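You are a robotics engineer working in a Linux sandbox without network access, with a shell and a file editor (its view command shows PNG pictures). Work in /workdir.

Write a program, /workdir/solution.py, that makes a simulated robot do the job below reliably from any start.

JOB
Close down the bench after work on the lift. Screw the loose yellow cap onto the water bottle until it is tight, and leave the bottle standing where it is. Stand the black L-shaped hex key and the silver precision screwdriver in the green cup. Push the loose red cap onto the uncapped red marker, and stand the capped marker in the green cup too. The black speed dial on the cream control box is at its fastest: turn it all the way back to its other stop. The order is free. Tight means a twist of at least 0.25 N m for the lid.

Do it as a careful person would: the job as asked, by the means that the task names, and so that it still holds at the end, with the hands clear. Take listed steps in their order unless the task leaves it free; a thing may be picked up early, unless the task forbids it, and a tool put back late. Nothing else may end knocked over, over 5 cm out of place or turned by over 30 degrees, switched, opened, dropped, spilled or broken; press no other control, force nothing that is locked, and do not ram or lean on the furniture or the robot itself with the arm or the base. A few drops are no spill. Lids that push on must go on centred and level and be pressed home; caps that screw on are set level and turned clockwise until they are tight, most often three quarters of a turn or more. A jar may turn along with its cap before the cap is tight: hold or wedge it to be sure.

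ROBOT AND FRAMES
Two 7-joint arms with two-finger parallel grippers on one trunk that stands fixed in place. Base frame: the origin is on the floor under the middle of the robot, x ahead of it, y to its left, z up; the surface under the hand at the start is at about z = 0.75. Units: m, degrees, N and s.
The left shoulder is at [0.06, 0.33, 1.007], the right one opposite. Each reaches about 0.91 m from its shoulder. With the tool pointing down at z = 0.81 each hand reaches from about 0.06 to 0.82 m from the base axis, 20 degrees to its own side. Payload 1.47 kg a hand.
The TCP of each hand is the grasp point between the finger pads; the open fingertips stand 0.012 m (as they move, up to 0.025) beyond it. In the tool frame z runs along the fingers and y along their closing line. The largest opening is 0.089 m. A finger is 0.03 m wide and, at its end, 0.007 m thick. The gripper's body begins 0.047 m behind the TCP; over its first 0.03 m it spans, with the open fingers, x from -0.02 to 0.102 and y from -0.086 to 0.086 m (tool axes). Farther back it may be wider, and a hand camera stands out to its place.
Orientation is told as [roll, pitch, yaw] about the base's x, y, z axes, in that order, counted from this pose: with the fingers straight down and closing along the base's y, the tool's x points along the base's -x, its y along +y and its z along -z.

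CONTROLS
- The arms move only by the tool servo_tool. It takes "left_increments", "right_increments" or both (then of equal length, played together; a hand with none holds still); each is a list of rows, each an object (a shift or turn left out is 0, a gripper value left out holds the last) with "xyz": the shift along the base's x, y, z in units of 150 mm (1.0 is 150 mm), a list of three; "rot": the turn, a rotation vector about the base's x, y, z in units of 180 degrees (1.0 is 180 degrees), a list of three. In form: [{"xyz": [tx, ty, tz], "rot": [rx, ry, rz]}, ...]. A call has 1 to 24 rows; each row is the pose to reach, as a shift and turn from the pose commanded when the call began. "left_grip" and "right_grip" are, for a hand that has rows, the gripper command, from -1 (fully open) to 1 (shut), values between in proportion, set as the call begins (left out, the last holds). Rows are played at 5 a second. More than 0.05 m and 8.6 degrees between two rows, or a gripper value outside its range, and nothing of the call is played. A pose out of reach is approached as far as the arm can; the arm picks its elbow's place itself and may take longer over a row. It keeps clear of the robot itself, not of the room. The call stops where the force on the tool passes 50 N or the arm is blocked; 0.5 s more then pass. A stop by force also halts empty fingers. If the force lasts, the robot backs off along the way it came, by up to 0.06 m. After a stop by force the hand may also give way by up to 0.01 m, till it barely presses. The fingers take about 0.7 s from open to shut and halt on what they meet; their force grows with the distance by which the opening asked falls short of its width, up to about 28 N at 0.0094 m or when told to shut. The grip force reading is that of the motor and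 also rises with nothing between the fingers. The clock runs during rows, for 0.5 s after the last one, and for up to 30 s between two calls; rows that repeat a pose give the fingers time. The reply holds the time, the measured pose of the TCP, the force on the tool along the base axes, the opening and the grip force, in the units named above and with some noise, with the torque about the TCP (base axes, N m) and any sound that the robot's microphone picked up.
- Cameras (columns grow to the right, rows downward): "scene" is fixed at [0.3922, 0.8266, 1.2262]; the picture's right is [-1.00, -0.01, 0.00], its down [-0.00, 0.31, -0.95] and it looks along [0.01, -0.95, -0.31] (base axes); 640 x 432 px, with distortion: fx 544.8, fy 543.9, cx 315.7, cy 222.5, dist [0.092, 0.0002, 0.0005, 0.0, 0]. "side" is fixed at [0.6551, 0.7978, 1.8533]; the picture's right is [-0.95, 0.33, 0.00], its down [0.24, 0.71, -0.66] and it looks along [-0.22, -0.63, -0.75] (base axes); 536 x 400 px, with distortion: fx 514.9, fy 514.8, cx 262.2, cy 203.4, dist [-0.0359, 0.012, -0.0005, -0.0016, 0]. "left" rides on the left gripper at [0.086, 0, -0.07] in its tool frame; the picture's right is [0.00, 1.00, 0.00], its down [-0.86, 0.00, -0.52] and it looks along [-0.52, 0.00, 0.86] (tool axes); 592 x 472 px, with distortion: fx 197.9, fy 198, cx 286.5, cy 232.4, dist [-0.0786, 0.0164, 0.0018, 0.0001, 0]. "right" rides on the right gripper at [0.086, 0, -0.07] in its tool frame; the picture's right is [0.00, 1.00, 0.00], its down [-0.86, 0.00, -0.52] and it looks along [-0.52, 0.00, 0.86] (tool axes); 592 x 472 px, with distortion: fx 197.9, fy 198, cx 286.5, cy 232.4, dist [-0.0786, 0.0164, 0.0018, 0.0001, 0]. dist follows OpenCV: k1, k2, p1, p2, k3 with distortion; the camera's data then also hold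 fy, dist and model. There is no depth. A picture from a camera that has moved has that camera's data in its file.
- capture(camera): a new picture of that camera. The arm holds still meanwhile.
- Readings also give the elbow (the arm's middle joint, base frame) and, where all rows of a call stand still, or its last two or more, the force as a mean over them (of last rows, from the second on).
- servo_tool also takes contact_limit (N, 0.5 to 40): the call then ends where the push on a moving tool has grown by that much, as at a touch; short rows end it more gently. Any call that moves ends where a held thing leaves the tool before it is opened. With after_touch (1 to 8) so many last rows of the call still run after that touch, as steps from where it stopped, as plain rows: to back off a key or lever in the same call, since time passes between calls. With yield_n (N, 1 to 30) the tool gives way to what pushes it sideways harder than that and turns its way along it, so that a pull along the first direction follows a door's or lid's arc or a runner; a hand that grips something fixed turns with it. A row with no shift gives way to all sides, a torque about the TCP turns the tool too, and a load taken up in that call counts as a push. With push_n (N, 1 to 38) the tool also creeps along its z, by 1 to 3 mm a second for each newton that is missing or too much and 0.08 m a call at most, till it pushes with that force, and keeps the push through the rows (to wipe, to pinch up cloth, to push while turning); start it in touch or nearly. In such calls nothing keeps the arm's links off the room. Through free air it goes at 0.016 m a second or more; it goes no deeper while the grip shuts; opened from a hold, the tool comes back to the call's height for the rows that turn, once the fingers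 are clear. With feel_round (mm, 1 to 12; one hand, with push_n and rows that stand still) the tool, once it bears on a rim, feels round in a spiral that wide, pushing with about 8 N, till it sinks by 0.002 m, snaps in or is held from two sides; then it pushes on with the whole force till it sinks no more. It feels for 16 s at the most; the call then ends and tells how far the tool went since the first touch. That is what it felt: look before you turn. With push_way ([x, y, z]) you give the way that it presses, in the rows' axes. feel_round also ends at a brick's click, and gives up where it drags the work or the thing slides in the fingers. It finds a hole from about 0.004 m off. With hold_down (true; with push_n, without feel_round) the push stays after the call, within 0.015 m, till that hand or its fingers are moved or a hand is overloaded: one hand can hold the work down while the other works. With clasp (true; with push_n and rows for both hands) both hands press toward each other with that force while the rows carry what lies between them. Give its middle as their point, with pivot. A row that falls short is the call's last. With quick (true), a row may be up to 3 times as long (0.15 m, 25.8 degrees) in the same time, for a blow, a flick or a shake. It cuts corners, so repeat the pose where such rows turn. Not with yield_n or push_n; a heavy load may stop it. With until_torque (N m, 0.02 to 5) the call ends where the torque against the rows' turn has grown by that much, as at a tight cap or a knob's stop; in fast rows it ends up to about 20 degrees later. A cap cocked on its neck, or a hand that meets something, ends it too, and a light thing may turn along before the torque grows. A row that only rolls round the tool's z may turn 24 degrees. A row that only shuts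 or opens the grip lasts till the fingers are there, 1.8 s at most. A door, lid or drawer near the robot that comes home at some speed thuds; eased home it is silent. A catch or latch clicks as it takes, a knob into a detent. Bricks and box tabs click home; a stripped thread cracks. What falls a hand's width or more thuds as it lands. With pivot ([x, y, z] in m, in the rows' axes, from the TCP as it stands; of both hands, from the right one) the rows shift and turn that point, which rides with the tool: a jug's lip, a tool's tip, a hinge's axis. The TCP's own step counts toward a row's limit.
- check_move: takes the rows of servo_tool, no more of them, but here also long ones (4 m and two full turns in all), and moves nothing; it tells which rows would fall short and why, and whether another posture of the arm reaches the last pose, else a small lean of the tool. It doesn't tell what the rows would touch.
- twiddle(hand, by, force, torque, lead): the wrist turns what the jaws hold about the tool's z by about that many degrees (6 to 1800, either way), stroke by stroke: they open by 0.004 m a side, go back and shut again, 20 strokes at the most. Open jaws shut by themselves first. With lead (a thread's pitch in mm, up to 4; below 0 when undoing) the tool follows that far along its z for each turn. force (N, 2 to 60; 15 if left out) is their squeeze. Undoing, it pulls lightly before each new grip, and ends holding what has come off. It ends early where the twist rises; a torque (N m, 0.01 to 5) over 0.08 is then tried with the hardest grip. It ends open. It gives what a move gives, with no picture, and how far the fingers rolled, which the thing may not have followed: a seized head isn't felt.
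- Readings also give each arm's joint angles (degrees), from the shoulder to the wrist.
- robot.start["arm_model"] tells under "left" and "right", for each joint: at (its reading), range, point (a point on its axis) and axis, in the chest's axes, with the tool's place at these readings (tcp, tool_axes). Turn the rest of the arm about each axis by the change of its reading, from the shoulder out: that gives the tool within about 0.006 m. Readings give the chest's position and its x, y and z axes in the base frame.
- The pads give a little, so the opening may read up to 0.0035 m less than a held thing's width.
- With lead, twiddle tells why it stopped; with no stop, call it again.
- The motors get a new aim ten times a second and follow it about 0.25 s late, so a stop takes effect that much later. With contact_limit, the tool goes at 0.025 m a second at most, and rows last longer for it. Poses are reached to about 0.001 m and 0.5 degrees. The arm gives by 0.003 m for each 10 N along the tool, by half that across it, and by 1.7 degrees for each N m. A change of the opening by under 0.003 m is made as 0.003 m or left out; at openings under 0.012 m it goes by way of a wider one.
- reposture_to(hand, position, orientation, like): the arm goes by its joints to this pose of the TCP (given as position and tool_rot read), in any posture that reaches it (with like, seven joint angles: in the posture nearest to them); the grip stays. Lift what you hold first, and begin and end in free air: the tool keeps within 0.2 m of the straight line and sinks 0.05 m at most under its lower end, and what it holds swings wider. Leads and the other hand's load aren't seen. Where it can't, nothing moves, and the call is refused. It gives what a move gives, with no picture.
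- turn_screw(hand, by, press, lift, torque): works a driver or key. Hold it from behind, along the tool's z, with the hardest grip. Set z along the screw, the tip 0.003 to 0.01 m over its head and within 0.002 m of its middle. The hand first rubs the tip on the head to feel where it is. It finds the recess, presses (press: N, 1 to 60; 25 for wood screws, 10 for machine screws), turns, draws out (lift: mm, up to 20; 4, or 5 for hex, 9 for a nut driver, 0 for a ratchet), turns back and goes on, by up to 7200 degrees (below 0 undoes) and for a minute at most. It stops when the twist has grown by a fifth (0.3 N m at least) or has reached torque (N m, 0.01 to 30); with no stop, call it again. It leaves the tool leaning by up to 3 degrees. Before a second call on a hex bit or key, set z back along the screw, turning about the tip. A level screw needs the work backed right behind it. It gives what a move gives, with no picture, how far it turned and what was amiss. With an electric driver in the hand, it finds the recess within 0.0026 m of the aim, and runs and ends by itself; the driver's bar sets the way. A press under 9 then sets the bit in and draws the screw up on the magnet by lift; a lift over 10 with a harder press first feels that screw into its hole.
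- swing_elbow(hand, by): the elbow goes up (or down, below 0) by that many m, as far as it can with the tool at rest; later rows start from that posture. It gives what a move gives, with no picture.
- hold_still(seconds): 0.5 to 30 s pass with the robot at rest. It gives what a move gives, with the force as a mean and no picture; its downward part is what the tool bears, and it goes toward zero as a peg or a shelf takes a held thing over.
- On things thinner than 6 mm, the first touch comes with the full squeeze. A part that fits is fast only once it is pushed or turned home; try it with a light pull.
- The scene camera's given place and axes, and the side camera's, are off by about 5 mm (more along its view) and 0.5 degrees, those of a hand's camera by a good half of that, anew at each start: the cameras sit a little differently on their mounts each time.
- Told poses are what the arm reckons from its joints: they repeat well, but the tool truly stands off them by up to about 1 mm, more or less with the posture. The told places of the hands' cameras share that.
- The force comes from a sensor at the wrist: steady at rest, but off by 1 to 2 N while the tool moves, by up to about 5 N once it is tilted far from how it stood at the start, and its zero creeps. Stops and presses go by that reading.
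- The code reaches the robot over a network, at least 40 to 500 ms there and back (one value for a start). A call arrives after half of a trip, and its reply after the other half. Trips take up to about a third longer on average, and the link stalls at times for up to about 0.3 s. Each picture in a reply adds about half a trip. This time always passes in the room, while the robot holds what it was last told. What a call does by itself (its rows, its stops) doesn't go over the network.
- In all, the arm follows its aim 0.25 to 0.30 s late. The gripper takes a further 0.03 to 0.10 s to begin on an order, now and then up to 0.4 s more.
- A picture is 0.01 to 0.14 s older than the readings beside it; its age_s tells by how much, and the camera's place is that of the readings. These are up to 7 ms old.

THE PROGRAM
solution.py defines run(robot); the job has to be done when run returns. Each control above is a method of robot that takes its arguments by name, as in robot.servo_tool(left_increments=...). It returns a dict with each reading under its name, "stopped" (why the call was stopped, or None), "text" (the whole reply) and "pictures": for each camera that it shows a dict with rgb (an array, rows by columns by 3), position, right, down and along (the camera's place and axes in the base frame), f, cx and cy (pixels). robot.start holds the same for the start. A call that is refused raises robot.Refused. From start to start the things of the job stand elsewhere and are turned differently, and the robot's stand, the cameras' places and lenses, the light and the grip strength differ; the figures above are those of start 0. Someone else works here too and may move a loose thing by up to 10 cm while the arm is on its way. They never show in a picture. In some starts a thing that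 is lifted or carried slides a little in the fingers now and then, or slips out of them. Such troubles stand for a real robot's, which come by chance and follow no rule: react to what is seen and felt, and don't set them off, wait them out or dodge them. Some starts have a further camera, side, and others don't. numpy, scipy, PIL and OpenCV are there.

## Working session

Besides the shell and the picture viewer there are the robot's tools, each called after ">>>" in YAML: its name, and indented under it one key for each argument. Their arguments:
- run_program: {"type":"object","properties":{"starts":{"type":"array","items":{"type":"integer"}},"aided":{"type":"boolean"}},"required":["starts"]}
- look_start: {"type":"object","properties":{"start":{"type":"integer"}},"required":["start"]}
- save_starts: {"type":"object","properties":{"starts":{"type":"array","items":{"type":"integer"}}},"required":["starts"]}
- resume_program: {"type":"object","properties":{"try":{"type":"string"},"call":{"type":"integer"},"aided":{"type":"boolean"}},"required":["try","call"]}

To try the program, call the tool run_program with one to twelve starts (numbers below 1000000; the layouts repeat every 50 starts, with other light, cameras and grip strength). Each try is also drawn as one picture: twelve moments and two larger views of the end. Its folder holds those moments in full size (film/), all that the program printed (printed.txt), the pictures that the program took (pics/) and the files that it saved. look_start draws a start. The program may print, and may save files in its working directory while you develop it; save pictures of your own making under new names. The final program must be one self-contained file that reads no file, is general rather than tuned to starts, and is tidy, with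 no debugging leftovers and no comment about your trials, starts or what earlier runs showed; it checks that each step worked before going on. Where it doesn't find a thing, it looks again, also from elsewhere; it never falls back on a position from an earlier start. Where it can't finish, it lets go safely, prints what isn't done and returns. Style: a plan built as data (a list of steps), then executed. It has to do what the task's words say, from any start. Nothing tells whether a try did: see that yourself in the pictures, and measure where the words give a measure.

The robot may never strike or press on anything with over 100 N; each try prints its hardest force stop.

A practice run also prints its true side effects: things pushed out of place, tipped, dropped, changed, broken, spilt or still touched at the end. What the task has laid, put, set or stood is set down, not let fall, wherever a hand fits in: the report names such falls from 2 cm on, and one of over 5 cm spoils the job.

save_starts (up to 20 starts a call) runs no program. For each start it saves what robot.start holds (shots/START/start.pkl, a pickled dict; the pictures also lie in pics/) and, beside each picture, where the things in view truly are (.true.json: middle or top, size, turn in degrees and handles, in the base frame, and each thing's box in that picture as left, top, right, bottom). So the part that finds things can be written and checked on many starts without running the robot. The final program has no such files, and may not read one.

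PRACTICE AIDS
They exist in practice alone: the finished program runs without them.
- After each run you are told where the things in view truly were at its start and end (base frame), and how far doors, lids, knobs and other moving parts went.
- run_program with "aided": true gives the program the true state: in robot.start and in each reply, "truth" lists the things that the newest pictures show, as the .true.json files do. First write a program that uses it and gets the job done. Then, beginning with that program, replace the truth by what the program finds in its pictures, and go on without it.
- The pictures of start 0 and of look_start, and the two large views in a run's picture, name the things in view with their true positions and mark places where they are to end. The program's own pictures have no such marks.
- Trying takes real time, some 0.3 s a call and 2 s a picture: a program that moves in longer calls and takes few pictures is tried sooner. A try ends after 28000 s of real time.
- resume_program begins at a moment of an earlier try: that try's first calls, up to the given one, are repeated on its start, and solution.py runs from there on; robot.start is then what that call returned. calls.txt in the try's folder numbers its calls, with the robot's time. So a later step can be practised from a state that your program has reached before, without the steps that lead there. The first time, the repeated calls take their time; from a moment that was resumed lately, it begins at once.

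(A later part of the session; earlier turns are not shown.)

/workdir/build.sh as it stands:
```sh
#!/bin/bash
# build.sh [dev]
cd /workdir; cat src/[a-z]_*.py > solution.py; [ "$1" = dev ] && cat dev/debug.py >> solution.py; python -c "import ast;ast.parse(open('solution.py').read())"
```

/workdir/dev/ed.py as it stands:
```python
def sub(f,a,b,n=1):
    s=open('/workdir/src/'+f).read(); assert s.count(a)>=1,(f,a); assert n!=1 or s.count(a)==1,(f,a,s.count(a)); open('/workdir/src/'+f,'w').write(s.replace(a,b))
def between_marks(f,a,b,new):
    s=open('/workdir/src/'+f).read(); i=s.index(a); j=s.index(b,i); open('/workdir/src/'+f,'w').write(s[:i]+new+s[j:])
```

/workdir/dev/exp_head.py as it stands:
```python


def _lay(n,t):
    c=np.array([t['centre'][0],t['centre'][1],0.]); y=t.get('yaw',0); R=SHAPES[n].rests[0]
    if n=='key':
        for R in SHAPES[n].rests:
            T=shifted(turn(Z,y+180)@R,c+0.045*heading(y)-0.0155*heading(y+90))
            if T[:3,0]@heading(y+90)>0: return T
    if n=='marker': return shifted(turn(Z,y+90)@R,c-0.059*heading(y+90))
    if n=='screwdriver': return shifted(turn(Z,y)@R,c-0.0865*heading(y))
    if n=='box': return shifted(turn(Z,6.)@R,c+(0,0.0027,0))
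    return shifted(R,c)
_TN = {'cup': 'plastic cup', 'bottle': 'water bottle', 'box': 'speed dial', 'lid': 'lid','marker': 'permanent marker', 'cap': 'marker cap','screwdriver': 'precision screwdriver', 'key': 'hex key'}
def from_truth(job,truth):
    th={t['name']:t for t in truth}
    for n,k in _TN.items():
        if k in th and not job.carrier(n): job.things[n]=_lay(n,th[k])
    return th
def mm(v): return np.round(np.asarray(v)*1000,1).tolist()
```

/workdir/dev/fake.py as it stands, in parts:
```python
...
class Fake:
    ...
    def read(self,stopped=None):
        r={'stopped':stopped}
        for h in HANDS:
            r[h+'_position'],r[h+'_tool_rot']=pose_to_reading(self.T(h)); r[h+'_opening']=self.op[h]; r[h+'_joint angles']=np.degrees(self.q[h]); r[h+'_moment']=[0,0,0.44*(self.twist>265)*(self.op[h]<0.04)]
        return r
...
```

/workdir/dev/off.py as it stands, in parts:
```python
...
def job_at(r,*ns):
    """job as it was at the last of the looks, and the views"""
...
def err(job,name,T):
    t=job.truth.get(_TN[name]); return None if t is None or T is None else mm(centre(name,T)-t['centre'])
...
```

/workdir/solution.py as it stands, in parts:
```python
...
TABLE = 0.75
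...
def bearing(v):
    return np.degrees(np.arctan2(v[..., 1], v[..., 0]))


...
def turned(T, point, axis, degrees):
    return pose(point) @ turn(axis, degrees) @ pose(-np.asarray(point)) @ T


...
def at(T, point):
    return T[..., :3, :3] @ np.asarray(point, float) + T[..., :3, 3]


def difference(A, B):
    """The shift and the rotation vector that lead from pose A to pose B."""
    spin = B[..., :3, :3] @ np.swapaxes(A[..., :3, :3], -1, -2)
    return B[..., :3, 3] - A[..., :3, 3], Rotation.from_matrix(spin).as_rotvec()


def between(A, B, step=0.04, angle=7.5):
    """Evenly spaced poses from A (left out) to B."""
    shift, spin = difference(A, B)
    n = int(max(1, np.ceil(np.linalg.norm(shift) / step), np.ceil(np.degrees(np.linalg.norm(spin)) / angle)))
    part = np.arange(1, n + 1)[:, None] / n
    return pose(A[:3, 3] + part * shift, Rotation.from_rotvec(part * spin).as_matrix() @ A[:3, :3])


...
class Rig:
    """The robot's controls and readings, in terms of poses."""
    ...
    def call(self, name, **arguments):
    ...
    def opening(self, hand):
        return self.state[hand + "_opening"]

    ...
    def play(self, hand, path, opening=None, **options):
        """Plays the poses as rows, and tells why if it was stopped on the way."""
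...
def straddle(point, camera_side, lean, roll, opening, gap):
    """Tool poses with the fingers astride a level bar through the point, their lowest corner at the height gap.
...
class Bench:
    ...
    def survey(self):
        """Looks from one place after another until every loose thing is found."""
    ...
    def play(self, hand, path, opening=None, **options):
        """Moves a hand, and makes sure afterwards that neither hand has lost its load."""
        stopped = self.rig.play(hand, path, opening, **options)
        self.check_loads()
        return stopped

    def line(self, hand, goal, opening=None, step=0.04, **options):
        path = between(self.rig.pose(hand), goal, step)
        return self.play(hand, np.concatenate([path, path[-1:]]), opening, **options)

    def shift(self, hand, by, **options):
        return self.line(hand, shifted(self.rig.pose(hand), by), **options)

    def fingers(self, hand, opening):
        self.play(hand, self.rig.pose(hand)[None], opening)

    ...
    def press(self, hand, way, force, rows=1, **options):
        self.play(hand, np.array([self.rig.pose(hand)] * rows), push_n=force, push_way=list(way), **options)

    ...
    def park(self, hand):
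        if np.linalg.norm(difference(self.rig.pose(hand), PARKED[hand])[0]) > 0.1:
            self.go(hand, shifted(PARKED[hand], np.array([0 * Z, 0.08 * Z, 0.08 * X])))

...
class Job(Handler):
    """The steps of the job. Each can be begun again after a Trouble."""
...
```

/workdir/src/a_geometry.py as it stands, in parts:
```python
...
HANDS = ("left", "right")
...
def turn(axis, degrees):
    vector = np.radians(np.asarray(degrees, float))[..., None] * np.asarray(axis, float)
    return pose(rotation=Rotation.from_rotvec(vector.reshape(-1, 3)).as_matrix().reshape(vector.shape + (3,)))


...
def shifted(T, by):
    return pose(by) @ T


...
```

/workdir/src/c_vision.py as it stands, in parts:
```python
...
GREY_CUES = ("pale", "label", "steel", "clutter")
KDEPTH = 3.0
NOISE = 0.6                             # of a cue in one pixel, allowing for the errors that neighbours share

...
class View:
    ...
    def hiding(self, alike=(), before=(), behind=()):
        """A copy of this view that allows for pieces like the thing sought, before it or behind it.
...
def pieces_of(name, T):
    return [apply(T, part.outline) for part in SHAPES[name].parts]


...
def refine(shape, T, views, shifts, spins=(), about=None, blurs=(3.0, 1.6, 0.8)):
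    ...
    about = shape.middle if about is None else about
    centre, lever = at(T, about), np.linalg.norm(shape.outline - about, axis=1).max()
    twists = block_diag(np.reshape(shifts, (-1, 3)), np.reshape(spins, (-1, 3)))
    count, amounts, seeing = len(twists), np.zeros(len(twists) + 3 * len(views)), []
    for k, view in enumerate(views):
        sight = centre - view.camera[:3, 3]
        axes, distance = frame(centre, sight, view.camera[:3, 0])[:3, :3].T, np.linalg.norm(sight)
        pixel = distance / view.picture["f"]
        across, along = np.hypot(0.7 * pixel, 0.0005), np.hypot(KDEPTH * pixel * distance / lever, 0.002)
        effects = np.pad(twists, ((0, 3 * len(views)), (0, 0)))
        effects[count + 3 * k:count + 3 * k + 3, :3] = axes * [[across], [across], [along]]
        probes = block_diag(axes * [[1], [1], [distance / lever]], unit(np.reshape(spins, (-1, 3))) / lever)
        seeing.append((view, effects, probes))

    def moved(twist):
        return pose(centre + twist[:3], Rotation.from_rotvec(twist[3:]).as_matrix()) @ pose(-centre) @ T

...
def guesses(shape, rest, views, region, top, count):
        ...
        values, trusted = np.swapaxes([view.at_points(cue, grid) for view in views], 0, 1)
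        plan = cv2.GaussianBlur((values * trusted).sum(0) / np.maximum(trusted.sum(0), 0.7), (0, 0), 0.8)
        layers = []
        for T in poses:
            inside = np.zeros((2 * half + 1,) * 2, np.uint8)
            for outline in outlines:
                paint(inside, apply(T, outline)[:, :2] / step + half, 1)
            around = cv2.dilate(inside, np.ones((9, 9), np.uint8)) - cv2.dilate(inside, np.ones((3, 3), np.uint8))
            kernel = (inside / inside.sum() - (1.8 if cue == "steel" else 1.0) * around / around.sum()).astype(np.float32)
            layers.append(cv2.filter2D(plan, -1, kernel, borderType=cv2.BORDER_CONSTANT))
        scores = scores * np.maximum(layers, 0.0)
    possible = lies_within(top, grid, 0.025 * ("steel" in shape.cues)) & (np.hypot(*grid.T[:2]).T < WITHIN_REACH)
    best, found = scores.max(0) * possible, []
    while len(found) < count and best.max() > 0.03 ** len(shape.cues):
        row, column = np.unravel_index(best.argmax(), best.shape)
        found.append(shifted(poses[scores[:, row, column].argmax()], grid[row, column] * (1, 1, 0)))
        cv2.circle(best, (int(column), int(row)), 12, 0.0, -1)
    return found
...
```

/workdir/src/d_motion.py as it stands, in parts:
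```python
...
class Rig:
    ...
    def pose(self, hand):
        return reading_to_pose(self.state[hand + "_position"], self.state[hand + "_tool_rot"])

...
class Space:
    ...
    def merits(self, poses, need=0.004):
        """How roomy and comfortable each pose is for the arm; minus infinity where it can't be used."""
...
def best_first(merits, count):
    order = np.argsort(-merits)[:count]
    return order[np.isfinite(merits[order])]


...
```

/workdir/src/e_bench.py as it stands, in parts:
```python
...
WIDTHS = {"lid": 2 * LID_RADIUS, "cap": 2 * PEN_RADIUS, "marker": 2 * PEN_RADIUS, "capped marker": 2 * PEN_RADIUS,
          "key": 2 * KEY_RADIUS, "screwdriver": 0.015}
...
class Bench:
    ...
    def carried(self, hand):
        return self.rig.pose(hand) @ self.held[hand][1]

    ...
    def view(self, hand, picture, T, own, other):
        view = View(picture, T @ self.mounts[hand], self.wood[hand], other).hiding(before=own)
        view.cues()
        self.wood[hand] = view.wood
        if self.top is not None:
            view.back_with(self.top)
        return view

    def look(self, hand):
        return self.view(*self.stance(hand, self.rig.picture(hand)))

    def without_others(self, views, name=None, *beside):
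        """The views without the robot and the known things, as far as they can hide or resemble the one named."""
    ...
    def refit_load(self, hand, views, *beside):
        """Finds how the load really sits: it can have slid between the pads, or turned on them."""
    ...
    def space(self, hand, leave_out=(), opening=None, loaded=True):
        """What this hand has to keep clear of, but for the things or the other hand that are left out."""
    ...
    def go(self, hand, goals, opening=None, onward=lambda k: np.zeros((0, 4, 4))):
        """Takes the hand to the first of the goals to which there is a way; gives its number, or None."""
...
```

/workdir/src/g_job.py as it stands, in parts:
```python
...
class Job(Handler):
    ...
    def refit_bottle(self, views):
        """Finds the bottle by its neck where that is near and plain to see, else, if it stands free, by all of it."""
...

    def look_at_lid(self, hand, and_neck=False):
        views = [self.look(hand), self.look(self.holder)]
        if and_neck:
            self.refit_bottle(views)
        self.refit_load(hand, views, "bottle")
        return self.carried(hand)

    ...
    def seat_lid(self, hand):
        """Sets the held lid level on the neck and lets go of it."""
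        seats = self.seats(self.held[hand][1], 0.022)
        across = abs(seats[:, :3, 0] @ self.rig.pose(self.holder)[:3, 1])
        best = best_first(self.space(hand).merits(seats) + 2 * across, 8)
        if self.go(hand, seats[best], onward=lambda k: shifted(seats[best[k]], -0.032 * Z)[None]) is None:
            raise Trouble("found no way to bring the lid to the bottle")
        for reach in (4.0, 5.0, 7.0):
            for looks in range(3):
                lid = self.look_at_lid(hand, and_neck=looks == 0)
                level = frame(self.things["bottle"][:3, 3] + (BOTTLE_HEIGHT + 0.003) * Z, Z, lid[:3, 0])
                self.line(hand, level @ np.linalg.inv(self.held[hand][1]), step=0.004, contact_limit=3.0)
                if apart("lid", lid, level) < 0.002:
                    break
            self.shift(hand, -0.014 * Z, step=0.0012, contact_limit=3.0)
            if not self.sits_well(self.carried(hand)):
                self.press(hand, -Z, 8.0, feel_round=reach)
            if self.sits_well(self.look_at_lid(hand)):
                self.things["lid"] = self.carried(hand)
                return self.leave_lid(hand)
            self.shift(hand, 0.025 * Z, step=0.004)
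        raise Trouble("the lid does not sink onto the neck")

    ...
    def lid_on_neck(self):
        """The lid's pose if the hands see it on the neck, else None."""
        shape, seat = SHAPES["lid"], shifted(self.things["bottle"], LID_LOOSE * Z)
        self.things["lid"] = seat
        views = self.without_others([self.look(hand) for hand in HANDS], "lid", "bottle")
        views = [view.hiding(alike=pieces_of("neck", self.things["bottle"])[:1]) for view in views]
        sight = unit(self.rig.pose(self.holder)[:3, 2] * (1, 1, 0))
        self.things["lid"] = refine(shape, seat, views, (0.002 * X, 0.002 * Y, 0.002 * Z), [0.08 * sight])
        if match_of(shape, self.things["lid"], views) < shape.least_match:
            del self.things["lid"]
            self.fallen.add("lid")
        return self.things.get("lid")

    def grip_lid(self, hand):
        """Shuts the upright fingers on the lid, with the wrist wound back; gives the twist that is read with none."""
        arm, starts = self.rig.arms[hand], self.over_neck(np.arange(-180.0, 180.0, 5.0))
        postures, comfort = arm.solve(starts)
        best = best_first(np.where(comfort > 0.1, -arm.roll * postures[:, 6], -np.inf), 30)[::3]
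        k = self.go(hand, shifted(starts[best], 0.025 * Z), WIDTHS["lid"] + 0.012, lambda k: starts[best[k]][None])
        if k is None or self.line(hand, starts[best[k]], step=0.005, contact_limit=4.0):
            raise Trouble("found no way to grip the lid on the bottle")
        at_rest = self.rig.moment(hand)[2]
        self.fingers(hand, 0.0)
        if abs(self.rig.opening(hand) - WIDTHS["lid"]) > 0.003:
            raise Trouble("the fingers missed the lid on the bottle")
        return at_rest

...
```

```bash
cd /workdir; python - <<'E'
exec(open('dev/ed.py').read())
f='c_vision.py'
sub(f,'KDEPTH = 3.0\n',''); sub(f,'KDEPTH *','2 *')
sub(f,'''            kernel = (inside / inside.sum() - (1.8 if cue == "steel" else 1.0) * around / around.sum()).astype(np.float32)
            layers.append(cv2.filter2D(plan, -1, kernel, borderType=cv2.BORDER_CONSTANT))''','''            kernel = inside / inside.sum() - (1.8 if cue == "steel" else 1.0) * around / around.sum()
            layers.append(cv2.filter2D(plan, -1, kernel.astype(np.float32), borderType=cv2.BORDER_CONSTANT))''')
f='g_job.py'
sub(f,'''    def look_at_lid(self, hand, and_neck=False):
        views = [self.look(hand), self.look(self.holder)]
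        if and_neck:
            self.refit_bottle(views)
        self.refit_load(hand, views, "bottle")
''','''    def without_ring(self, views):
        return [view.hiding(alike=pieces_of("neck", self.things["bottle"])[:1]) for view in views]

    def look_at_lid(self, hand, and_neck=False):
        views = [self.look(hand), self.look(self.holder)]
        if and_neck:
            self.refit_bottle(views)
        self.refit_load(hand, self.without_ring(views), "bottle")
''')
sub(f,'''        views = self.without_others([self.look(hand) for hand in HANDS], "lid", "bottle")
        views = [view.hiding(alike=pieces_of("neck", self.things["bottle"])[:1]) for view in views]
''','''        views = self.without_ring(self.without_others([self.look(hand) for hand in HANDS], "lid", "bottle"))
''')
sub(f,'''        """Sets the held lid level on the neck and lets go of it."""
        seats = self.seats(self.held[hand][1], 0.022)
        across = abs(seats[:, :3, 0] @ self.rig.pose(self.holder)[:3, 1])
        best = best_first(self.space(hand).merits(seats) + 2 * across, 8)
        if self.go(hand, seats[best], onward=lambda k: shifted(seats[best[k]], -0.032 * Z)[None]) is None:''','''        """Sets the held lid level on the neck, turned so that the holder sees it past the fingers, and lets go."""
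        seats = self.seats(self.held[hand][1], 0.016)
        across = abs(seats[:, :3, 0] @ self.rig.pose(self.holder)[:3, 1])
        best = best_first(self.space(hand).merits(seats) - 4 * abs(across - 0.5), 24)[::3]
        if self.go(hand, seats[best], onward=lambda k: shifted(seats[best[k]], -0.026 * Z)[None]) is None:''')
sub(f,'''        k = self.go(hand, shifted(starts[best], 0.025 * Z), WIDTHS["lid"] + 0.012, lambda k: starts[best[k]][None])
''','''        k = self.go(hand, shifted(starts[best], 0.025 * Z), WIDTHS["lid"] + 0.012,
                    lambda k: starts[best[k]] @ turn(Z, np.arange(0.0, 130.0, 15.0)))
''')
E
cat > dev/t1.py <<'E'
exec(open('dev/off.py').read())
r='022_start6'; grip=None
for a,b in ((40,41),(43,44),(46,47),(51,52),(54,55),(57,58),(60,61),(65,66)):
    job,v=job_at(r,a,b)
    if grip is not None: job.held['right']=grip
    m=job.refit_load('right',job.without_ring(v),'bottle'); grip=job.held['right']; T=job.carried('right')
    print(b,'%.2f'%m,err(job,'lid',T),np.degrees(np.arccos(T[2,2])).round(),job.truth['lid'].get('tilt'))
E
python dev/t1.py; dev/L 022_start6 "^153" 200 | grep -v "neck at\|load lid\|sits\|rows" | cut -c1-120 | head -70
```

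```text
41 0.93 [-1.8, 1.2, -2.3] 2.0 0
44 0.88 [2.2, 0.5, 4.9] 20.0 2
47 0.86 [2.1, -0.1, 4.0] 4.0 6
52 0.69 [2.2, 0.6, 3.5] 7.0 0
55 0.88 [2.4, -0.4, 3.1] 4.0 1
58 0.93 [2.4, 0.2, 2.8] 9.0 6
61 0.93 [2.3, 0.0, 2.8] 9.0 8
66 0.72 [2.7, -0.2, 2.5] 1.0 0
156  318  seat_lid right
156  318  NO ROUTE right 0
156  318  TROUBLE found no way to bring the lid to the bottle
156  318 recover
158  322 let_go
158  322  set_down right
169  347  refit lid at [518,149,756] err [-0.1,0.7,0.5] tilt 0/0
169  347 turn_dial
173  358  refit box at [743,-4,804] err [1.3,-1.4,-0] head 6.1 dialyaw 70.0
173  358  dial True -38.0
181  373  refit box at [743,-4,804] err [1.2,-1,-0] head 6.1 dialyaw 0.0
181  373  dial True 34.0
181  373 stand_in_cup key
181  373  take key
181  373  take key
186  387  close_in left key
187  387  refit key at [468,364,753] err [-0.3,-0.4,0.8] dyaw -0.2
190  391  refit key at [468,364,753] err [-0.1,-0.5,0.8] dyaw -0.4
196  407  set_down left
199  415  TROUBLE the key slipped from the fingers
199  415 recover
201  418 stand_in_cup key
201  418  survey
214  441  take key
218  461  close_in left key
219  461  refit key at [498,346,753] err [-0.8,-0.9,0.8] dyaw 0.6
222  465  refit key at [498,346,753] err [-0.5,-0.5,0.8] dyaw 0.4
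228  476  aim_over_cup left
232  489  TROUBLE the key slipped from the fingers
232  489 recover
233  490 stand_in_cup key
233  490  survey
240  502  take key
244  529  close_in left key
245  529  refit key at [494,109,753] err [-0.1,0.5,0.8] dyaw -0.3
248  533  refit key at [494,108,753] err [-0.2,-0.1,0.8] dyaw -0.1
254  544  aim_over_cup left
258  556  load key match 0.77 at [484,-83,929] err [0.2,1.4,1.5] tilt 8/83 grip [-21.7,-0.1,15.8] [0.71,0,0.7]
258  556  refit cup at [475,-106,800] err [0.9,1.5,0] tilt 0/0
264  571  check_in_cup key left
268  581  refit cup at [474,-106,800] err [0.3,-0.3,0] tilt 0/0
268  581  in cup key sure 0.65 at [479,-96,802] err [1.7,2.8,1.3] tilt 31/78
268  581 stand_in_cup screwdriver
268  581  take screwdriver
276  604  close_in right screwdriver
277  604  refit screwdriver at [349,-473,758] err [-0.1,-2.5,-0.5] dyaw 0.3
280  609  refit screwdriver at [349,-473,758] err [-0.4,-2.6,-0.5] dyaw 0.5
284  617  aim_over_cup right
287  623  load screwdriver match 0.35 at [451,-102,959] err [-0.7,0.5,3.6] tilt 6/84 grip [84.8,-0,70.7] [-0.89,0,-0.46]
291  632  load screwdriver match 0.55 at [451,-103,958] err [-0.6,0.3,3.3] tilt 6/84 grip [84.9,0.2,70.3] [-0.89,-0,-0.4
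291  632  refit cup at [474,-106,800] err [-0.3,0.5,0] tilt 0/0
297  646  check_in_cup screwdriver right
304  662  refit cup at [475,-106,800] err [0.9,-0.2,0] tilt 0/0
304  662  in cup screwdriver sure 0.67 at [469,-104,837] err [8.2,0.2,0.4] tilt 16/90
304  662  in cup key sure 0.38 at [469,-111,803] err [-8.9,-11.7,1.8] tilt 14/77
304  662 cap_marker
304  662  take marker
307  673  close_in right marker
308  673  refit marker at [450,1,759] err [1.1,1.4,0] dyaw -0.3
311  678  refit marker at [450,1,759] err [1.4,1.2,0] dyaw -0.0
315  686  take cap
319  696  close_in left cap
320  696  refit cap at [369,161,773] err [-0.6,-0.3,0] tilt 0/0
323  701  refit cap at [370,160,773] err [-0.1,-1,0] tilt 0/0
336  729  load marker match 0.86 at [588,115,866] err [-0.3,1.6,0.1] dyaw -92.4 grip [-42.9,-0.4,16.3] [1,0,0.08]
336  729  load cap match 0.80 at [581,224,895] err [-0.7,0.5,-0.1] dyaw -176.0 grip [-0.6,-0.2,48.4] [-0.02,0,-1]
336  729  cap in marker frame [-1.2,-3.7,149.7] [-0.013,-0.02,1]
339  732  cap in marker frame [0.1,-0.1,124.7] [-0.001,0.001,1]
340  734  push_cap right left
340  734  gap 35.8
```

```bash
cd /workdir; for r in 020_start2 020_start5 022_start6 022_start9 017_start1 017_start0; do echo == $r; grep -B7 "slipped" runs/$r/log.txt | grep -v "check\|refit" | sed 's/  */ /g' | cut -c1-200 | head -24; done; grep -c . runs/022_start6/printed.txt; cat runs/022_start6/printed.txt | head -20
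```

```text
== 020_start2
 82 132 . r 1 rows {'right_grip': 1.0} -> [383.1, -76.9, 986.5] op 31.3 F [-0.3, 0.5, 0.5] M [0.02, 0.02, -0.05] None []
 82 132 lift_lid right
 83 135 seat_lid right
 88 138 . r 15 rows {} -> [386.3, -78.8, 1050.3] op 0.0 F [0.0, -0.2, 0.2] M [0.03, -0.01, 0.0] stopped in row 7 (right hand): the held []
 89 141 TROUBLE the lid slipped from the fingers
== 020_start5
== 022_start6
186 387 close_in left key
194 399 . l 8 rows {'push_n': 5.0, 'push_way': [-0.0, -0.0, -1.0]} -> [475.0, 379.2, 775.5] op 12.9 F [-0.9, 0.1, 5.0] M [-0.04, 0.26, 0.0] None []
195 405 . l 1 rows {'left_grip': 1.0} -> [475.4, 379.7, 775.1] op 5.9 F [0.3, 0.9, 4.0] M [-0.04, 0.2, -0.02] None []
196 407 set_down left
198 411 . l 20 rows {} -> [534.2, 340.1, 818.6] op 0.0 F [0.8, 0.1, 0.2] M [-0.01, 0.13, -0.02] stopped in row 15 (left hand): the held []
199 415 TROUBLE the key slipped from the fingers
--
218 461 close_in left key
226 473 . l 8 rows {'push_n': 5.0, 'push_way': [-0.0, -0.0, -1.0]} -> [528.8, 306.7, 778.7] op 12.9 F [-0.2, 0.6, 5.4] M [0.03, 0.28, 0.13] None []
227 474 . l 1 rows {'left_grip': 1.0} -> [528.9, 306.0, 778.4] op 5.6 F [2.1, -0.2, 2.4] M [-0.01, 0.19, 0.13] None []
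228 476 aim_over_cup left
231 485 . l 23 rows {} -> [524.4, 16.8, 963.5] op 0.0 F [1.1, 0.2, 0.2] M [-0.03, 0.17, 0.01] stopped in row 9 (left hand): the held t thud []
232 489 TROUBLE the key slipped from the fingers
== 022_start9
 87 163 take key
 92 175 close_in left key
100 186 . l 8 rows {'push_n': 5.0, 'push_way': [-0.0, -0.0, -1.0]} -> [418.4, 291.1, 776.6] op 13.2 F [-2.2, 0.0, 5.7] M [0.04, -0.02, 0.0] None []
101 187 . l 1 rows {'left_grip': 1.0} -> [419.0, 291.8, 776.1] op 6.0 F [-0.8, 0.4, 4.6] M [0.05, -0.04, 0.0] None []
102 188 . l 5 rows {} -> [417.7, 291.1, 819.7] op 0.0 F [-0.6, -0.2, 0.1] M [0.02, -0.08, 0.0] stopped in row 3 (left hand): the held t []
103 192 TROUBLE the key slipped from the fingers
== 017_start1
234 594 close_in left key
242 608 . l 8 rows {'push_n': 5.0, 'push_way': [-0.0, -0.0, -1.0]} -> [449.7, 361.9, 775.3] op 13.3 F [-1.0, -0.1, 5.7] M [0.04, 0.3, 0.01] None []
243 609 . l 1 rows {'left_grip': 1.0} -> [450.6, 361.2, 775.0] op 6.1 F [0.8, -1.0, 4.2] M [0.03, 0.22, 0.0] None []
244 611 set_down left
245 614 . l 12 rows {} -> [507.9, 336.8, 832.9] op 0.0 F [1.2, -0.4, -0.5] M [0.06, 0.18, 0.01] stopped in row 5 (left hand): the held t []
246 618 TROUBLE the key slipped from the fingers
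246 618 TROUBLE the key slipped from the fingers
246 618 TROUBLE the key slipped from the fingers
== 017_start0
12
screw the lid onto the bottle: the lid does not sink onto the neck
screw the lid onto the bottle: the lid does not sink onto the neck
screw the lid onto the bottle: found no way to bring the lid to the bottle
screw the lid onto the bottle: found no way to bring the lid to the bottle
stand the hex key in the cup: the key slipped from the fingers
stand the hex key in the cup: the key slipped from the fingers
done: screw the lid onto the bottle
done: turn the speed dial to slow
done: stand the hex key in the cup
done: stand the screwdriver in the cup
done: push the cap onto the marker
done: stand the marker in the cup
```

```bash
cd /workdir; ./build.sh; cat >> solution.py <<'E'

def run(robot):
    rig = Rig(robot); hand = 'left'
    def tell(tag):
        r = rig.call('capture', camera=hand); T = rig.pose(hand)
        t = [t for t in r['truth'] if t['name'] == 'hex key']
        print(tag, round(r['t'], 1), 'op', rig.opening(hand), r[hand + '_grip_force'], t and np.round(1e3 * at(np.linalg.inv(T), t[0]['centre']), 1), t and (t[0].get('yaw'), t[0].get('tilt')))
    tell('start'); print(np.round(rig.pose(hand), 3))
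    for k in range(8):
        T = rig.pose(hand); s = rig.play(hand, between(T, shifted(T, 0.01 * Z), 0.005)); tell('up %d %s' % (k, s[:60]))
    for k in range(3):
        rig.call('hold_still', seconds=4.0); tell('still')
    for k in range(4):
        T = rig.pose(hand); s = rig.play(hand, between(T, turned(shifted(T, (0, -0.06, 0.03)), T[:3, 3], T[:3, 1], 0.0), 0.04)); tell('move %d %s' % (k, s[:60]))
E
```

```text
(no output)
```

>>> resume_program:
  try: "022_start9"
  call: 101
  aided: true

```text
start 9: the program crashed; ended at 187 s after 1 calls; force stops 0; side effects: hex key is still touched; picture: runs/023_start9/film.png
truly, at the start (base frame, m): water bottle middle [0.514, -0.297, 0.856], turned -95.0 degrees; hex key middle [0.431, 0.302, 0.752], turned -33.0 degrees; plastic cup middle [0.428, 0.185, 0.8], turned 109.0 degrees; permanent marker middle [0.399, 0.0, 0.759], turned -90.0 degrees; precision screwdriver middle [0.406, -0.195, 0.759], turned -87.0 degrees; speed dial middle [0.692, -0.003, 0.804], turned to 70.0 degrees (shut 0.0, open 70.0); marker cap middle [0.32, 0.161, 0.773], turned -90.0 degrees; short test block middle [0.6, 0.2, 0.787], turned -93.0 degrees
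truly, at the end (base frame, m): water bottle middle [0.513, -0.297, 0.856], turned -95.0 degrees; hex key middle [0.431, 0.302, 0.752], turned -33.0 degrees; plastic cup middle [0.428, 0.185, 0.8], turned 109.0 degrees; permanent marker middle [0.399, 0.0, 0.759], turned -90.0 degrees; precision screwdriver middle [0.406, -0.195, 0.759], turned -87.0 degrees; speed dial middle [0.692, -0.003, 0.804], turned to 0.0 degrees (shut 0.0, open 70.0); marker cap middle [0.32, 0.161, 0.773], turned -90.0 degrees; short test block middle [0.6, 0.2, 0.787], turned -93.0 degrees; middle test block middle [0.68, 0.215, 0.795], turned -88.0 degrees; power switch middle [0.692, 0.118, 0.798], turned to 20.0 degrees (shut 0.0, open 20.0); lid middle [0.513, -0.297, 0.96], turned -54.0 degrees; down button middle [0.687, 0.073, 0.798], slid to -0.0 (shut 0.0, open 0.003); network plug tab middle [0.384, -0.659, 0.77], turned to -0.0 degrees (shut 0.0, open 14.0); tall test block middle [0.76, 0.2, 0.805], turned -82.0 degrees; network plug middle [0.384, -0.658, 0.762], turned -174.0 degrees; ctrl key middle [0.38, -0.701, 0.774], slid to -0.0 (shut 0.0, open 0.002)
truly, parts that move: speed dial turns from 0 (shut) to 70 (open) degrees: 70 at the start, -0 to 70 on the way, 0 at the end; power switch turns from 0 (shut) to 20 (open) degrees: 20 at the start, 20 to 20 on the way, 20 at the end; down button slides from 0 (shut) to 3 (open) mm: -0 at the start, -0 to -0 on the way, -0 at the end; probe button slides from 0 (shut) to 3 (open) mm: -0 at the start, -0 to -0 on the way, -0 at the end; up button slides from 0 (shut) to 3 (open) mm: -0 at the start, -0 to -0 on the way, -0 at the end; cycle button slides from 0 (shut) to 3 (open) mm: -0 at the start, -0 to -0 on the way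, -0 at the end; emergency stop slides from 0 (shut) to 7 (open) mm: 0 at the start, 0 to 0 on the way, 0 at the end; ctrl key slides from 0 (shut) to 2 (open) mm: -0 at the start, -0 to -0 on the way, -0 at the end
Traceback (most recent call last):
  File "solution.py", line 2158, in run
    tell('start'); print(np.round(rig.pose(hand), 3))
    ~~~~^^^^^^^^^
  File "solution.py", line 2157, in tell
    print(tag, round(r['t'], 1), 'op', rig.opening(hand), r[hand + '_grip_force'], t and np.round(1e3 * at(np.linalg.inv(T), t[0]['centre']), 1), t and (t[0].get('yaw'), t[0].get('tilt')))
                     ~^^^^^
KeyError: 't'
```

```bash
cd /workdir; sed -i "s/round(r\['t'\], 1)/round(rig.state['t'], 1)/; s/r\[hand + '_grip_force'\]/rig.state[hand + '_grip_force']/" solution.py
```

```text
(no output)
```

>>> resume_program:
  try: "022_start9"
  call: 101
  aided: true

```text
start 9: the program ran to its end; ended at 217 s after 31 calls; force stops 0; side effects: none; picture: runs/024_start9/film.png
truly, at the start (base frame, m): water bottle middle [0.514, -0.297, 0.856], turned -95.0 degrees; hex key middle [0.431, 0.302, 0.752], turned -33.0 degrees; plastic cup middle [0.428, 0.185, 0.8], turned 109.0 degrees; permanent marker middle [0.399, 0.0, 0.759], turned -90.0 degrees; precision screwdriver middle [0.406, -0.195, 0.759], turned -87.0 degrees; speed dial middle [0.692, -0.003, 0.804], turned to 70.0 degrees (shut 0.0, open 70.0); marker cap middle [0.32, 0.161, 0.773], turned -90.0 degrees; short test block middle [0.6, 0.2, 0.787], turned -93.0 degrees
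truly, at the end (base frame, m): water bottle middle [0.513, -0.297, 0.856], turned -95.0 degrees; hex key middle [0.431, 0.303, 0.752], turned -34.0 degrees; plastic cup middle [0.428, 0.185, 0.8], turned 109.0 degrees; permanent marker middle [0.399, 0.0, 0.759], turned -90.0 degrees; precision screwdriver middle [0.406, -0.195, 0.759], turned -87.0 degrees; speed dial middle [0.692, -0.003, 0.804], turned to 0.0 degrees (shut 0.0, open 70.0); marker cap middle [0.32, 0.161, 0.773], turned -90.0 degrees; short test block middle [0.6, 0.2, 0.787], turned -93.0 degrees; usb stick middle [0.564, -0.117, 0.754], turned -20.0 degrees; down button middle [0.687, 0.073, 0.798], slid to -0.0 (shut 0.0, open 0.003); probe button middle [0.691, 0.04, 0.798], slid to -0.0 (shut 0.0, open 0.003); lid middle [0.513, -0.297, 0.96], turned -54.0 degrees; power switch middle [0.692, 0.118, 0.798], turned to 20.0 degrees (shut 0.0, open 20.0); up button middle [0.716, 0.076, 0.798], slid to -0.0 (shut 0.0, open 0.003); cycle button middle [0.719, 0.043, 0.798], slid to -0.0 (shut 0.0, open 0.003); network plug tab middle [0.384, -0.659, 0.77], turned to -0.0 degrees (shut 0.0, open 14.0)
truly, parts that move: speed dial turns from 0 (shut) to 70 (open) degrees: 70 at the start, 0 to 70 on the way, 0 at the end; power switch turns from 0 (shut) to 20 (open) degrees: 20 at the start, 20 to 20 on the way, 20 at the end; down button slides from 0 (shut) to 3 (open) mm: -0 at the start, -0 to -0 on the way, -0 at the end; network plug tab turns from 0 (shut) to 14 (open) degrees: -0 at the start, -0 to -0 on the way, -0 at the end; ctrl key slides from 0 (shut) to 2 (open) mm: -0 at the start, -0 to -0 on the way, -0 at the end; probe button slides from 0 (shut) to 3 (open) mm: -0 at the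 start, -0 to -0 on the way, -0 at the end; up button slides from 0 (shut) to 3 (open) mm: -0 at the start, -0 to -0 on the way, -0 at the end; cycle button slides from 0 (shut) to 3 (open) mm: -0 at the start, -0 to -0 on the way, -0 at the end
start 187.1 op 0.006 27.2 [-6.7 15.1 23.7] (-33.0, 0)
[[-0.84   0.537 -0.076  0.419]
 [ 0.535  0.843  0.049  0.292]
 [ 0.091  0.    -0.996  0.776]
 [ 0.     0.     0.     1.   ]]
up 0 stopped in row 3 (left hand): the held thing left the tool;  188.2 op 0.0 20.3 [-7.6 16.5 32.1] (-34.0, 0)
up 1  189.5 op 0.0 20.8 [-8.6 16.5 42. ] (-34.0, 0)
up 2  190.8 op 0.0 20.7 [-9.9 16.7 51.7] (-34.0, 0)
up 3  192.1 op 0.0 20.3 [-10.7  16.8  62.1] (-34.0, 0)
up 4  193.4 op 0.0 20.4 [-11.5  17.1  71.7] (-34.0, 0)
up 5  194.7 op 0.0 20.5 [-12.8  17.1  81.8] (-34.0, 0)
up 6  196.0 op 0.0 20.7 [-12.8  16.7  91.6] (-34.0, 0)
up 7  197.3 op 0.0 20.2 [-13.7  16.8 102.2] (-34.0, 0)
still 201.9 op 0.0 20.8 [-13.8  17.  101.8] (-34.0, 0)
still 206.6 op 0.0 20.6 [-13.8  17.  101.8] (-34.0, 0)
still 211.2 op 0.0 21.1 [-13.8  17.  101.8] (-34.0, 0)
move 0  212.3 op 0.0 21.1 [ 15.   66.9 134.6] (-34.0, 0)
move 1  213.4 op 0.0 20.3 [ 44.3 118.1 166.9] (-34.0, 0)
move 2  214.5 op 0.0 21.0 [ 73.5 168.6 199.8] (-34.0, 0)
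move 3  216.5 op 0.0 19.8 [103.3 218.6 232.2] (-34.0, 0)
```

```bash
cd /workdir; sed -n '/^def fingertip/,/^class Arm/p' src/a_geometry.py; grep -h -A1 "push_n': 5.0" runs/0{17,18,20,22}*/log.txt | grep -v "^--" | sed 's/.*-> //; s/M .*//' | paste - - | cut -c1-140
```

```text
def fingertip(opening):
    """How far the fingertips stand beyond the TCP; the linkage swings them out as it shuts."""
    return np.sqrt(0.055 ** 2 - (opening / 2 - 0.009) ** 2) - 0.0299


def finger_corners(opening):
    return np.array([(x, s * (opening / 2 + y), fingertip(opening))
                     for x in (-0.015, 0.015) for s in (-1, 1) for y in (0.0, 0.007)])


def gripper_spheres(opening):
    """Spheres (x, y, z, radius) in the tool frame that fill the hand."""
    tip, half = fingertip(opening), opening / 2
    spheres = [(0.088, 0, -0.078, 0.022), (0.06, 0, -0.105, 0.013), (-0.048, 0, -0.105, 0.024),
               (0, 0, -0.069, 0.025), (0, 0, -0.165, 0.047), (0, 0, -0.205, 0.045), (0, 0, -0.247, 0.05)]
    for s in (-1, 1):
        for x in (-0.011, 0.0, 0.011):
            spheres += [(x, s * (half + 0.0035), tip - 0.004, 0.0045), (x, s * (half + 0.005), tip - 0.016, 0.006),
                        (x, s * (half + 0.006), tip - 0.03, 0.007)]
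        spheres += [(0, s * (half + 0.006), tip - 0.046, 0.013), (0, s * (half + 0.029), tip - 0.063, 0.012),
                    (0, s * (half / 2 + 0.036), tip / 2 - 0.076, 0.012), (0, s * 0.03, -0.069, 0.025),
                    (0, s * 0.02, -0.095, 0.034), (0, s * 0.011, -0.127, 0.04)]
    return np.array(spheres)


def moved_spheres(T, spheres):
    centres = apply(T, spheres[:, :3])
    return np.concatenate([centres, np.broadcast_to(spheres[:, 3:], centres.shape[:-1] + (1,))], -1)


class Arm:
[360.9, 131.8, 780.1] op 12.7 F [-0.9, -2.0, 5.1] 	[361.4, 132.0, 779.9] op 6.5 F [1.0, -0.7, 4.2] 
[449.7, 361.9, 775.3] op 13.3 F [-1.0, -0.1, 5.7] 	[450.6, 361.2, 775.0] op 6.1 F [0.8, -1.0, 4.2] 
[343.8, -233.8, 775.4] op 12.9 F [0.5, 2.1, 5.1] 	[345.2, -233.9, 774.6] op 0.0 F [1.6, 0.2, 3.2] 
[344.7, -236.4, 775.4] op 12.2 F [0.2, 1.3, 5.0] 	[347.1, -236.1, 775.2] op 0.0 F [3.3, -0.3, 4.0] 
[360.5, 132.8, 780.1] op 12.3 F [-1.2, -1.9, 4.8] 	[361.2, 133.0, 779.8] op 6.5 F [0.6, -1.2, 4.0] 
[426.6, 411.7, 778.3] op 12.4 F [-1.8, -0.3, 4.9] 	[426.7, 411.6, 778.0] op 5.7 F [-1.3, -0.9, 5.9] 
[482.9, 358.5, 778.3] op 12.9 F [-2.5, 0.0, 4.9] 	[483.5, 358.8, 778.2] op 6.3 F [0.2, 0.5, 3.3] 
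[528.9, 417.7, 778.4] op 12.9 F [-2.7, 0.6, 5.0] 	[528.9, 418.6, 778.1] op 6.3 F [-2.8, 1.3, 4.6] 
[423.8, 101.3, 778.2] op 13.5 F [-1.4, 1.6, 6.6] 	[424.1, 100.7, 777.8] op 6.5 F [-0.8, 0.9, 5.8] 
[447.4, 219.5, 778.6] op 12.9 F [-0.4, -3.0, 4.3] 	[448.1, 219.0, 778.4] op 6.2 F [0.7, -1.9, 3.8] 
[428.1, 411.4, 777.9] op 12.7 F [-2.0, -1.1, 5.6] 	[429.0, 412.3, 777.8] op 5.9 F [0.3, 0.3, 4.4] 
[446.0, 218.5, 778.4] op 12.9 F [0.0, -3.2, 4.4] 	[446.2, 219.4, 778.1] op 6.2 F [0.9, -1.5, 3.4] 
[475.0, 379.2, 775.5] op 12.9 F [-0.9, 0.1, 5.0] 	[475.4, 379.7, 775.1] op 5.9 F [0.3, 0.9, 4.0] 
[528.8, 306.7, 778.7] op 12.9 F [-0.2, 0.6, 5.4] 	[528.9, 306.0, 778.4] op 5.6 F [2.1, -0.2, 2.4] 
[468.8, 72.7, 779.0] op 13.7 F [0.3, 0.9, 3.3] 	[468.6, 72.5, 778.8] op 6.3 F [0.4, 0.2, 2.9] 
[453.9, 136.1, 778.2] op 13.1 F [-0.9, 0.7, 3.6] 	[453.8, 135.6, 778.0] op 5.6 F [-0.6, 0.6, 3.7] 
[336.8, 314.3, 778.3] op 12.5 F [-1.9, 1.7, 5.5] 	[336.7, 314.3, 778.1] op 5.6 F [-1.5, 1.2, 3.5] 
[418.4, 291.1, 776.6] op 13.2 F [-2.2, 0.0, 5.7] 	[419.0, 291.8, 776.1] op 6.0 F [-0.8, 0.4, 4.6] 
[419.9, 290.7, 776.2] op 12.5 F [-1.1, 1.0, 5.0] 	[420.1, 290.2, 776.7] op 5.5 F [-1.5, -0.8, 4.1] 
[509.5, 387.3, 778.1] op 12.7 F [-0.7, -0.6, 5.0] 	[510.3, 387.9, 777.9] op 5.5 F [0.9, -0.3, 4.0] 
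```

```bash
cd /workdir; ./build.sh; cat dev/exp_head.py >> solution.py; cat >> solution.py <<'E'

def run(robot):
    job = Job(robot); job.survey(); rig = job.rig; hand = 'left'
    def key():
        r = rig.call('capture', camera=hand)
        t = [t for t in r['truth'] if t['name'] == 'hex key']
        return t[0] if t else None
    job.park('right')
    t = None
    for lean in (47, 35, 20, 0, 56):
        for force, pre in ((5, 0.013), (0, 0.013), (2, 0.013), (12, 0.013), (5, 0.02), (-5, 0.013)):
            T = job.things['key'] if t is None else _lay('key', t)
            job.things['key'] = T
            G = straddle(T[:3, 3] + 0.08 * T[:3, 2], bearing(-T[:3, 2]), np.array([lean]), 0.0, 0.02, TABLE + 0.002)[0]
            if t is None or np.linalg.norm(difference(rig.pose(hand), G)[1]) > 0.5:
                if job.go(hand, shifted(G, 0.03 * Z)[None], 0.022) is None: print('no way', lean); break
            job.line(hand, shifted(G, 0.03 * Z), 0.022); t = key() or t; T = _lay('key', t)
            G = straddle(T[:3, 3] + 0.08 * T[:3, 2], bearing(-T[:3, 2]), np.array([lean]), 0.0, 0.02, TABLE + 0.002)[0]
            job.line(hand, G, step=0.01); job.fingers(hand, pre)
            if force: job.press(hand, -Z, abs(force), rows=8)
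            else: job.shift(hand, -0.004 * Z, step=0.0007, contact_limit=1.5)
            z0 = rig.pose(hand)[2, 3]
            if force < 0: rig.play(hand, np.array([rig.pose(hand)] * 8), 0.0, push_n=abs(force), push_way=[0, 0, -1])
            else: job.fingers(hand, 0.0)
            T0 = rig.pose(hand); o0 = rig.opening(hand); f0 = rig.force(hand)[2]
            s = job.shift(hand, 0.015 * Z, step=0.01); o1 = rig.opening(hand); t1 = key(); T1 = rig.pose(hand)
            path = shifted(T1, np.array([(0, 0, 0.04), (0, 0, 0), (0, 0, 0.04), (0, 0, 0)] * 4 + [(0, 0, 0)]))
            s = s or rig.play(hand, path); o2 = rig.opening(hand); t2 = key(); T2 = rig.pose(hand)
            print('lean', lean, 'F', force, pre, 'z %.1f %.1f F %.1f' % (1e3 * z0, 1e3 * T0[2, 3], f0), 'op', mm([o0, o1, o2]), 'SLIP' if s else 'ok',
                  [x and (round(1e3 * (TT[2, 3] - x['centre'][2]), 1), x.get('tilt')) for x, TT in ((t1, T1), (t2, T2))])
            job.line(hand, shifted(T0, 0.001 * Z), step=0.005, contact_limit=4.0); job.fingers(hand, 0.022); job.shift(hand, 0.03 * Z); t = key() or t
E
```

```text
(no output)
```

>>> run_program:
  starts: [2]
  aided: true

```text
start 2: the program ran to its end; ended at 555 s after 442 calls; force stops 2, the hardest at 50 N; side effects: none; picture: runs/025_start2/film.png
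truly, at the start (base frame, m): water bottle middle [0.382, -0.077, 0.856], turned 35.0 degrees; hex key middle [0.475, 0.398, 0.752], turned -35.0 degrees; plastic cup middle [0.567, 0.241, 0.8], turned -118.0 degrees; permanent marker middle [0.449, 0.1, 0.759], turned -90.0 degrees; precision screwdriver middle [0.486, -0.105, 0.759], turned 73.0 degrees; speed dial middle [0.742, 0.097, 0.804], turned to 70.0 degrees (shut 0.0, open 70.0); marker cap middle [0.37, 0.261, 0.773], turned -90.0 degrees
truly, at the end (base frame, m): water bottle middle [0.382, -0.077, 0.856], turned 35.0 degrees; hex key middle [0.507, 0.432, 0.752], turned -24.0 degrees; plastic cup middle [0.567, 0.241, 0.8], turned -118.0 degrees; permanent marker middle [0.449, 0.1, 0.759], turned -90.0 degrees; precision screwdriver middle [0.486, -0.105, 0.759], turned 73.0 degrees; speed dial middle [0.742, 0.097, 0.804], turned to 70.0 degrees (shut 0.0, open 70.0); marker cap middle [0.37, 0.261, 0.773], turned -90.0 degrees; short test block middle [0.65, 0.3, 0.787], turned -93.0 degrees; middle test block middle [0.73, 0.315, 0.795], turned -88.0 degrees; network plug tab middle [0.434, -0.559, 0.77], turned to -0.0 degrees (shut 0.0, open 14.0); ctrl key middle [0.43, -0.601, 0.774], slid to -0.0 (shut 0.0, open 0.002); network plug middle [0.434, -0.558, 0.762], turned -174.0 degrees; fn key middle [0.432, -0.622, 0.774], slid to -0.0 (shut 0.0, open 0.002); shift key middle [0.449, -0.608, 0.774], slid to -0.0 (shut 0.0, open 0.002); super key middle [0.434, -0.64, 0.774], slid to -0.0 (shut 0.0, open 0.002); caps key middle [0.467, -0.601, 0.774], slid to -0.0 (shut 0.0, open 0.002)
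truly, parts that move: speed dial turns from 0 (shut) to 70 (open) degrees: 70 at the start, 70 to 70 on the way, 70 at the end; power switch turns from 0 (shut) to 20 (open) degrees: 20 at the start, 20 to 20 on the way, 20 at the end; down button slides from 0 (shut) to 3 (open) mm: -0 at the start, -0 to -0 on the way, -0 at the end; probe button slides from 0 (shut) to 3 (open) mm: -0 at the start, -0 to -0 on the way, -0 at the end; up button slides from 0 (shut) to 3 (open) mm: -0 at the start, -0 to -0 on the way, -0 at the end; ctrl key slides from 0 (shut) to 2 (open) mm: -0 at the start, -0 to -0 on the way, -0 at the end; backtick key slides from 0 (shut) to 2 (open) mm: -0 at the start, -0 to -0 on the way, -0 at the end; tab key slides from 0 (shut) to 2 (open) mm: -0 at the start, -0 to -0 on the way, -0 at the end
, 0), (np.float64(26.8), 0)]
lean 35 F 0 0.013 z 779.4 779.3 F 0.1 op [5.9, 5.9, 5.9] ok [(np.float64(27.0), 0), (np.float64(26.5), 0)]
lean 35 F 2 0.013 z 779.3 779.2 F -0.2 op [5.9, 5.9, 5.9] ok [(np.float64(26.2), 0), (np.float64(27.2), 0)]
lean 35 F 12 0.013 z 779.3 779.0 F 11.6 op [5.9, 5.9, 5.9] ok [(np.float64(26.3), 0), (np.float64(26.8), 1)]
lean 35 F 5 0.02 z 779.3 779.1 F 5.7 op [5.9, 5.9, 5.9] ok [(np.float64(26.8), 0), (np.float64(27.5), 0)]
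lean 35 F -5 0.013 z 779.2 778.9 F 3.2 op [5.9, 5.9, 5.9] ok [(np.float64(26.4), 0), (np.float64(26.5), 0)]
lean 20 F 5 0.013 z 778.5 778.4 F 4.5 op [5.9, 5.9, 5.1] ok [(np.float64(25.4), 0), (np.float64(32.9), 24)]
lean 20 F 0 0.013 z 778.8 778.8 F 0.1 op [5.9, 5.9, 5.9] ok [(np.float64(26.5), 1), (np.float64(26.9), 0)]
lean 20 F 2 0.013 z 778.9 778.5 F 2.3 op [5.9, 5.9, 5.9] ok [(np.float64(25.7), 0), (np.float64(26.2), 1)]
lean 20 F 12 0.013 z 778.7 778.4 F 0.1 op [5.9, 5.9, 5.9] ok [(np.float64(26.2), 0), (np.float64(26.6), 1)]
lean 20 F 5 0.02 z 778.8 778.3 F 2.9 op [5.9, 5.9, 5.9] ok [(np.float64(26.5), 0), (np.float64(26.7), 1)]
lean 20 F -5 0.013 z 778.9 778.6 F 4.3 op [5.9, 5.9, 5.1] ok [(np.float64(32.2), 9), (np.float64(32.6), 26)]
lean 0 F 5 0.013 z 775.0 774.8 F 4.2 op [5.9, 5.9, 5.9] ok [(np.float64(22.1), 0), (np.float64(22.3), 1)]
lean 0 F 0 0.013 z 775.3 778.9 F 7.7 op [0.0, 0.0, 0.0] SLIP [(np.float64(37.6), 0), (np.float64(37.6), 0)]
lean 0 F 2 0.013 z 775.2 775.8 F 4.3 op [5.7, 5.1, 5.1] ok [(np.float64(18.9), 19), (np.float64(18.6), 20)]
lean 0 F 12 0.013 z 775.3 774.8 F 6.5 op [5.9, 5.9, 5.9] ok [(np.float64(21.4), 2), (np.float64(21.2), 3)]
lean 0 F 5 0.02 z 775.2 775.1 F 0.5 op [5.9, 5.9, 0.0] SLIP [(np.float64(22.0), 0), (np.float64(73.2), 0)]
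lean 0 F -5 0.013 z 775.2 774.8 F 5.3 op [5.9, 5.9, 5.9] ok [(np.float64(22.8), 0), (np.float64(22.7), 0)]
lean 56 F 5 0.013 z 776.6 776.4 F 2.3 op [5.9, 5.9, 5.9] ok [(np.float64(24.0), 0), (np.float64(23.8), 0)]
lean 56 F 0 0.013 z 776.8 776.8 F -0.1 op [5.9, 5.9, 5.9] ok [(np.float64(24.2), 0), (np.float64(24.1), 0)]
lean 56 F 2 0.013 z 776.8 776.3 F 2.8 op [5.9, 5.9, 5.9] ok [(np.float64(24.4), 0), (np.float64(23.6), 0)]
lean 56 F 12 0.013 z 776.7 776.2 F 8.0 op [5.9, 5.9, 5.1] ok [(np.float64(28.6), 8), (np.float64(22.8), 30)]
lean 56 F 5 0.02 z 776.5 776.3 F 3.2 op [5.9, 5.9, 5.9] ok [(np.float64(23.1), 0), (np.float64(24.2), 0)]
lean 56 F -5 0.013 z 776.6 776.4 F 4.9 op [5.9, 5.9, 5.9] ok [(np.float64(23.5), 0), (np.float64(24.1), 0)]
```

```bash
cd /workdir; sed 's/np.float64//g' runs/025_start2/printed.txt | head -8; grep -n -i "force\|50 N" runs/025_start2/calls.txt | head
```

```text
lean 47 F 5 0.013 z 778.1 777.7 F 4.8 op [5.9, 5.9, 5.9] ok [((25.4), 0), ((25.6), 0)]
lean 47 F 0 0.013 z 778.2 778.2 F 0.3 op [5.9, 5.9, 5.9] ok [((26.0), 0), ((26.2), 0)]
lean 47 F 2 0.013 z 778.1 777.9 F -0.1 op [5.9, 5.9, 5.9] ok [((25.2), 0), ((26.0), 1)]
lean 47 F 12 0.013 z 778.1 777.9 F 9.1 op [5.9, 5.9, 5.1] ok [((29.6), 7), ((22.8), 31)]
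lean 47 F 5 0.02 z 778.1 777.8 F 3.4 op [5.9, 5.9, 5.9] ok [((25.5), 0), ((25.8), 0)]
lean 47 F -5 0.013 z 778.2 778.0 F 4.0 op [5.9, 5.9, 5.9] ok [((25.6), 0), ((25.5), 0)]
lean 35 F 5 0.013 z 779.1 778.8 F 5.6 op [5.9, 5.9, 5.9] ok [((26.1), 0), ((26.8), 0)]
lean 35 F 0 0.013 z 779.4 779.3 F 0.1 op [5.9, 5.9, 5.9] ok [((27.0), 0), ((26.5), 0)]
```

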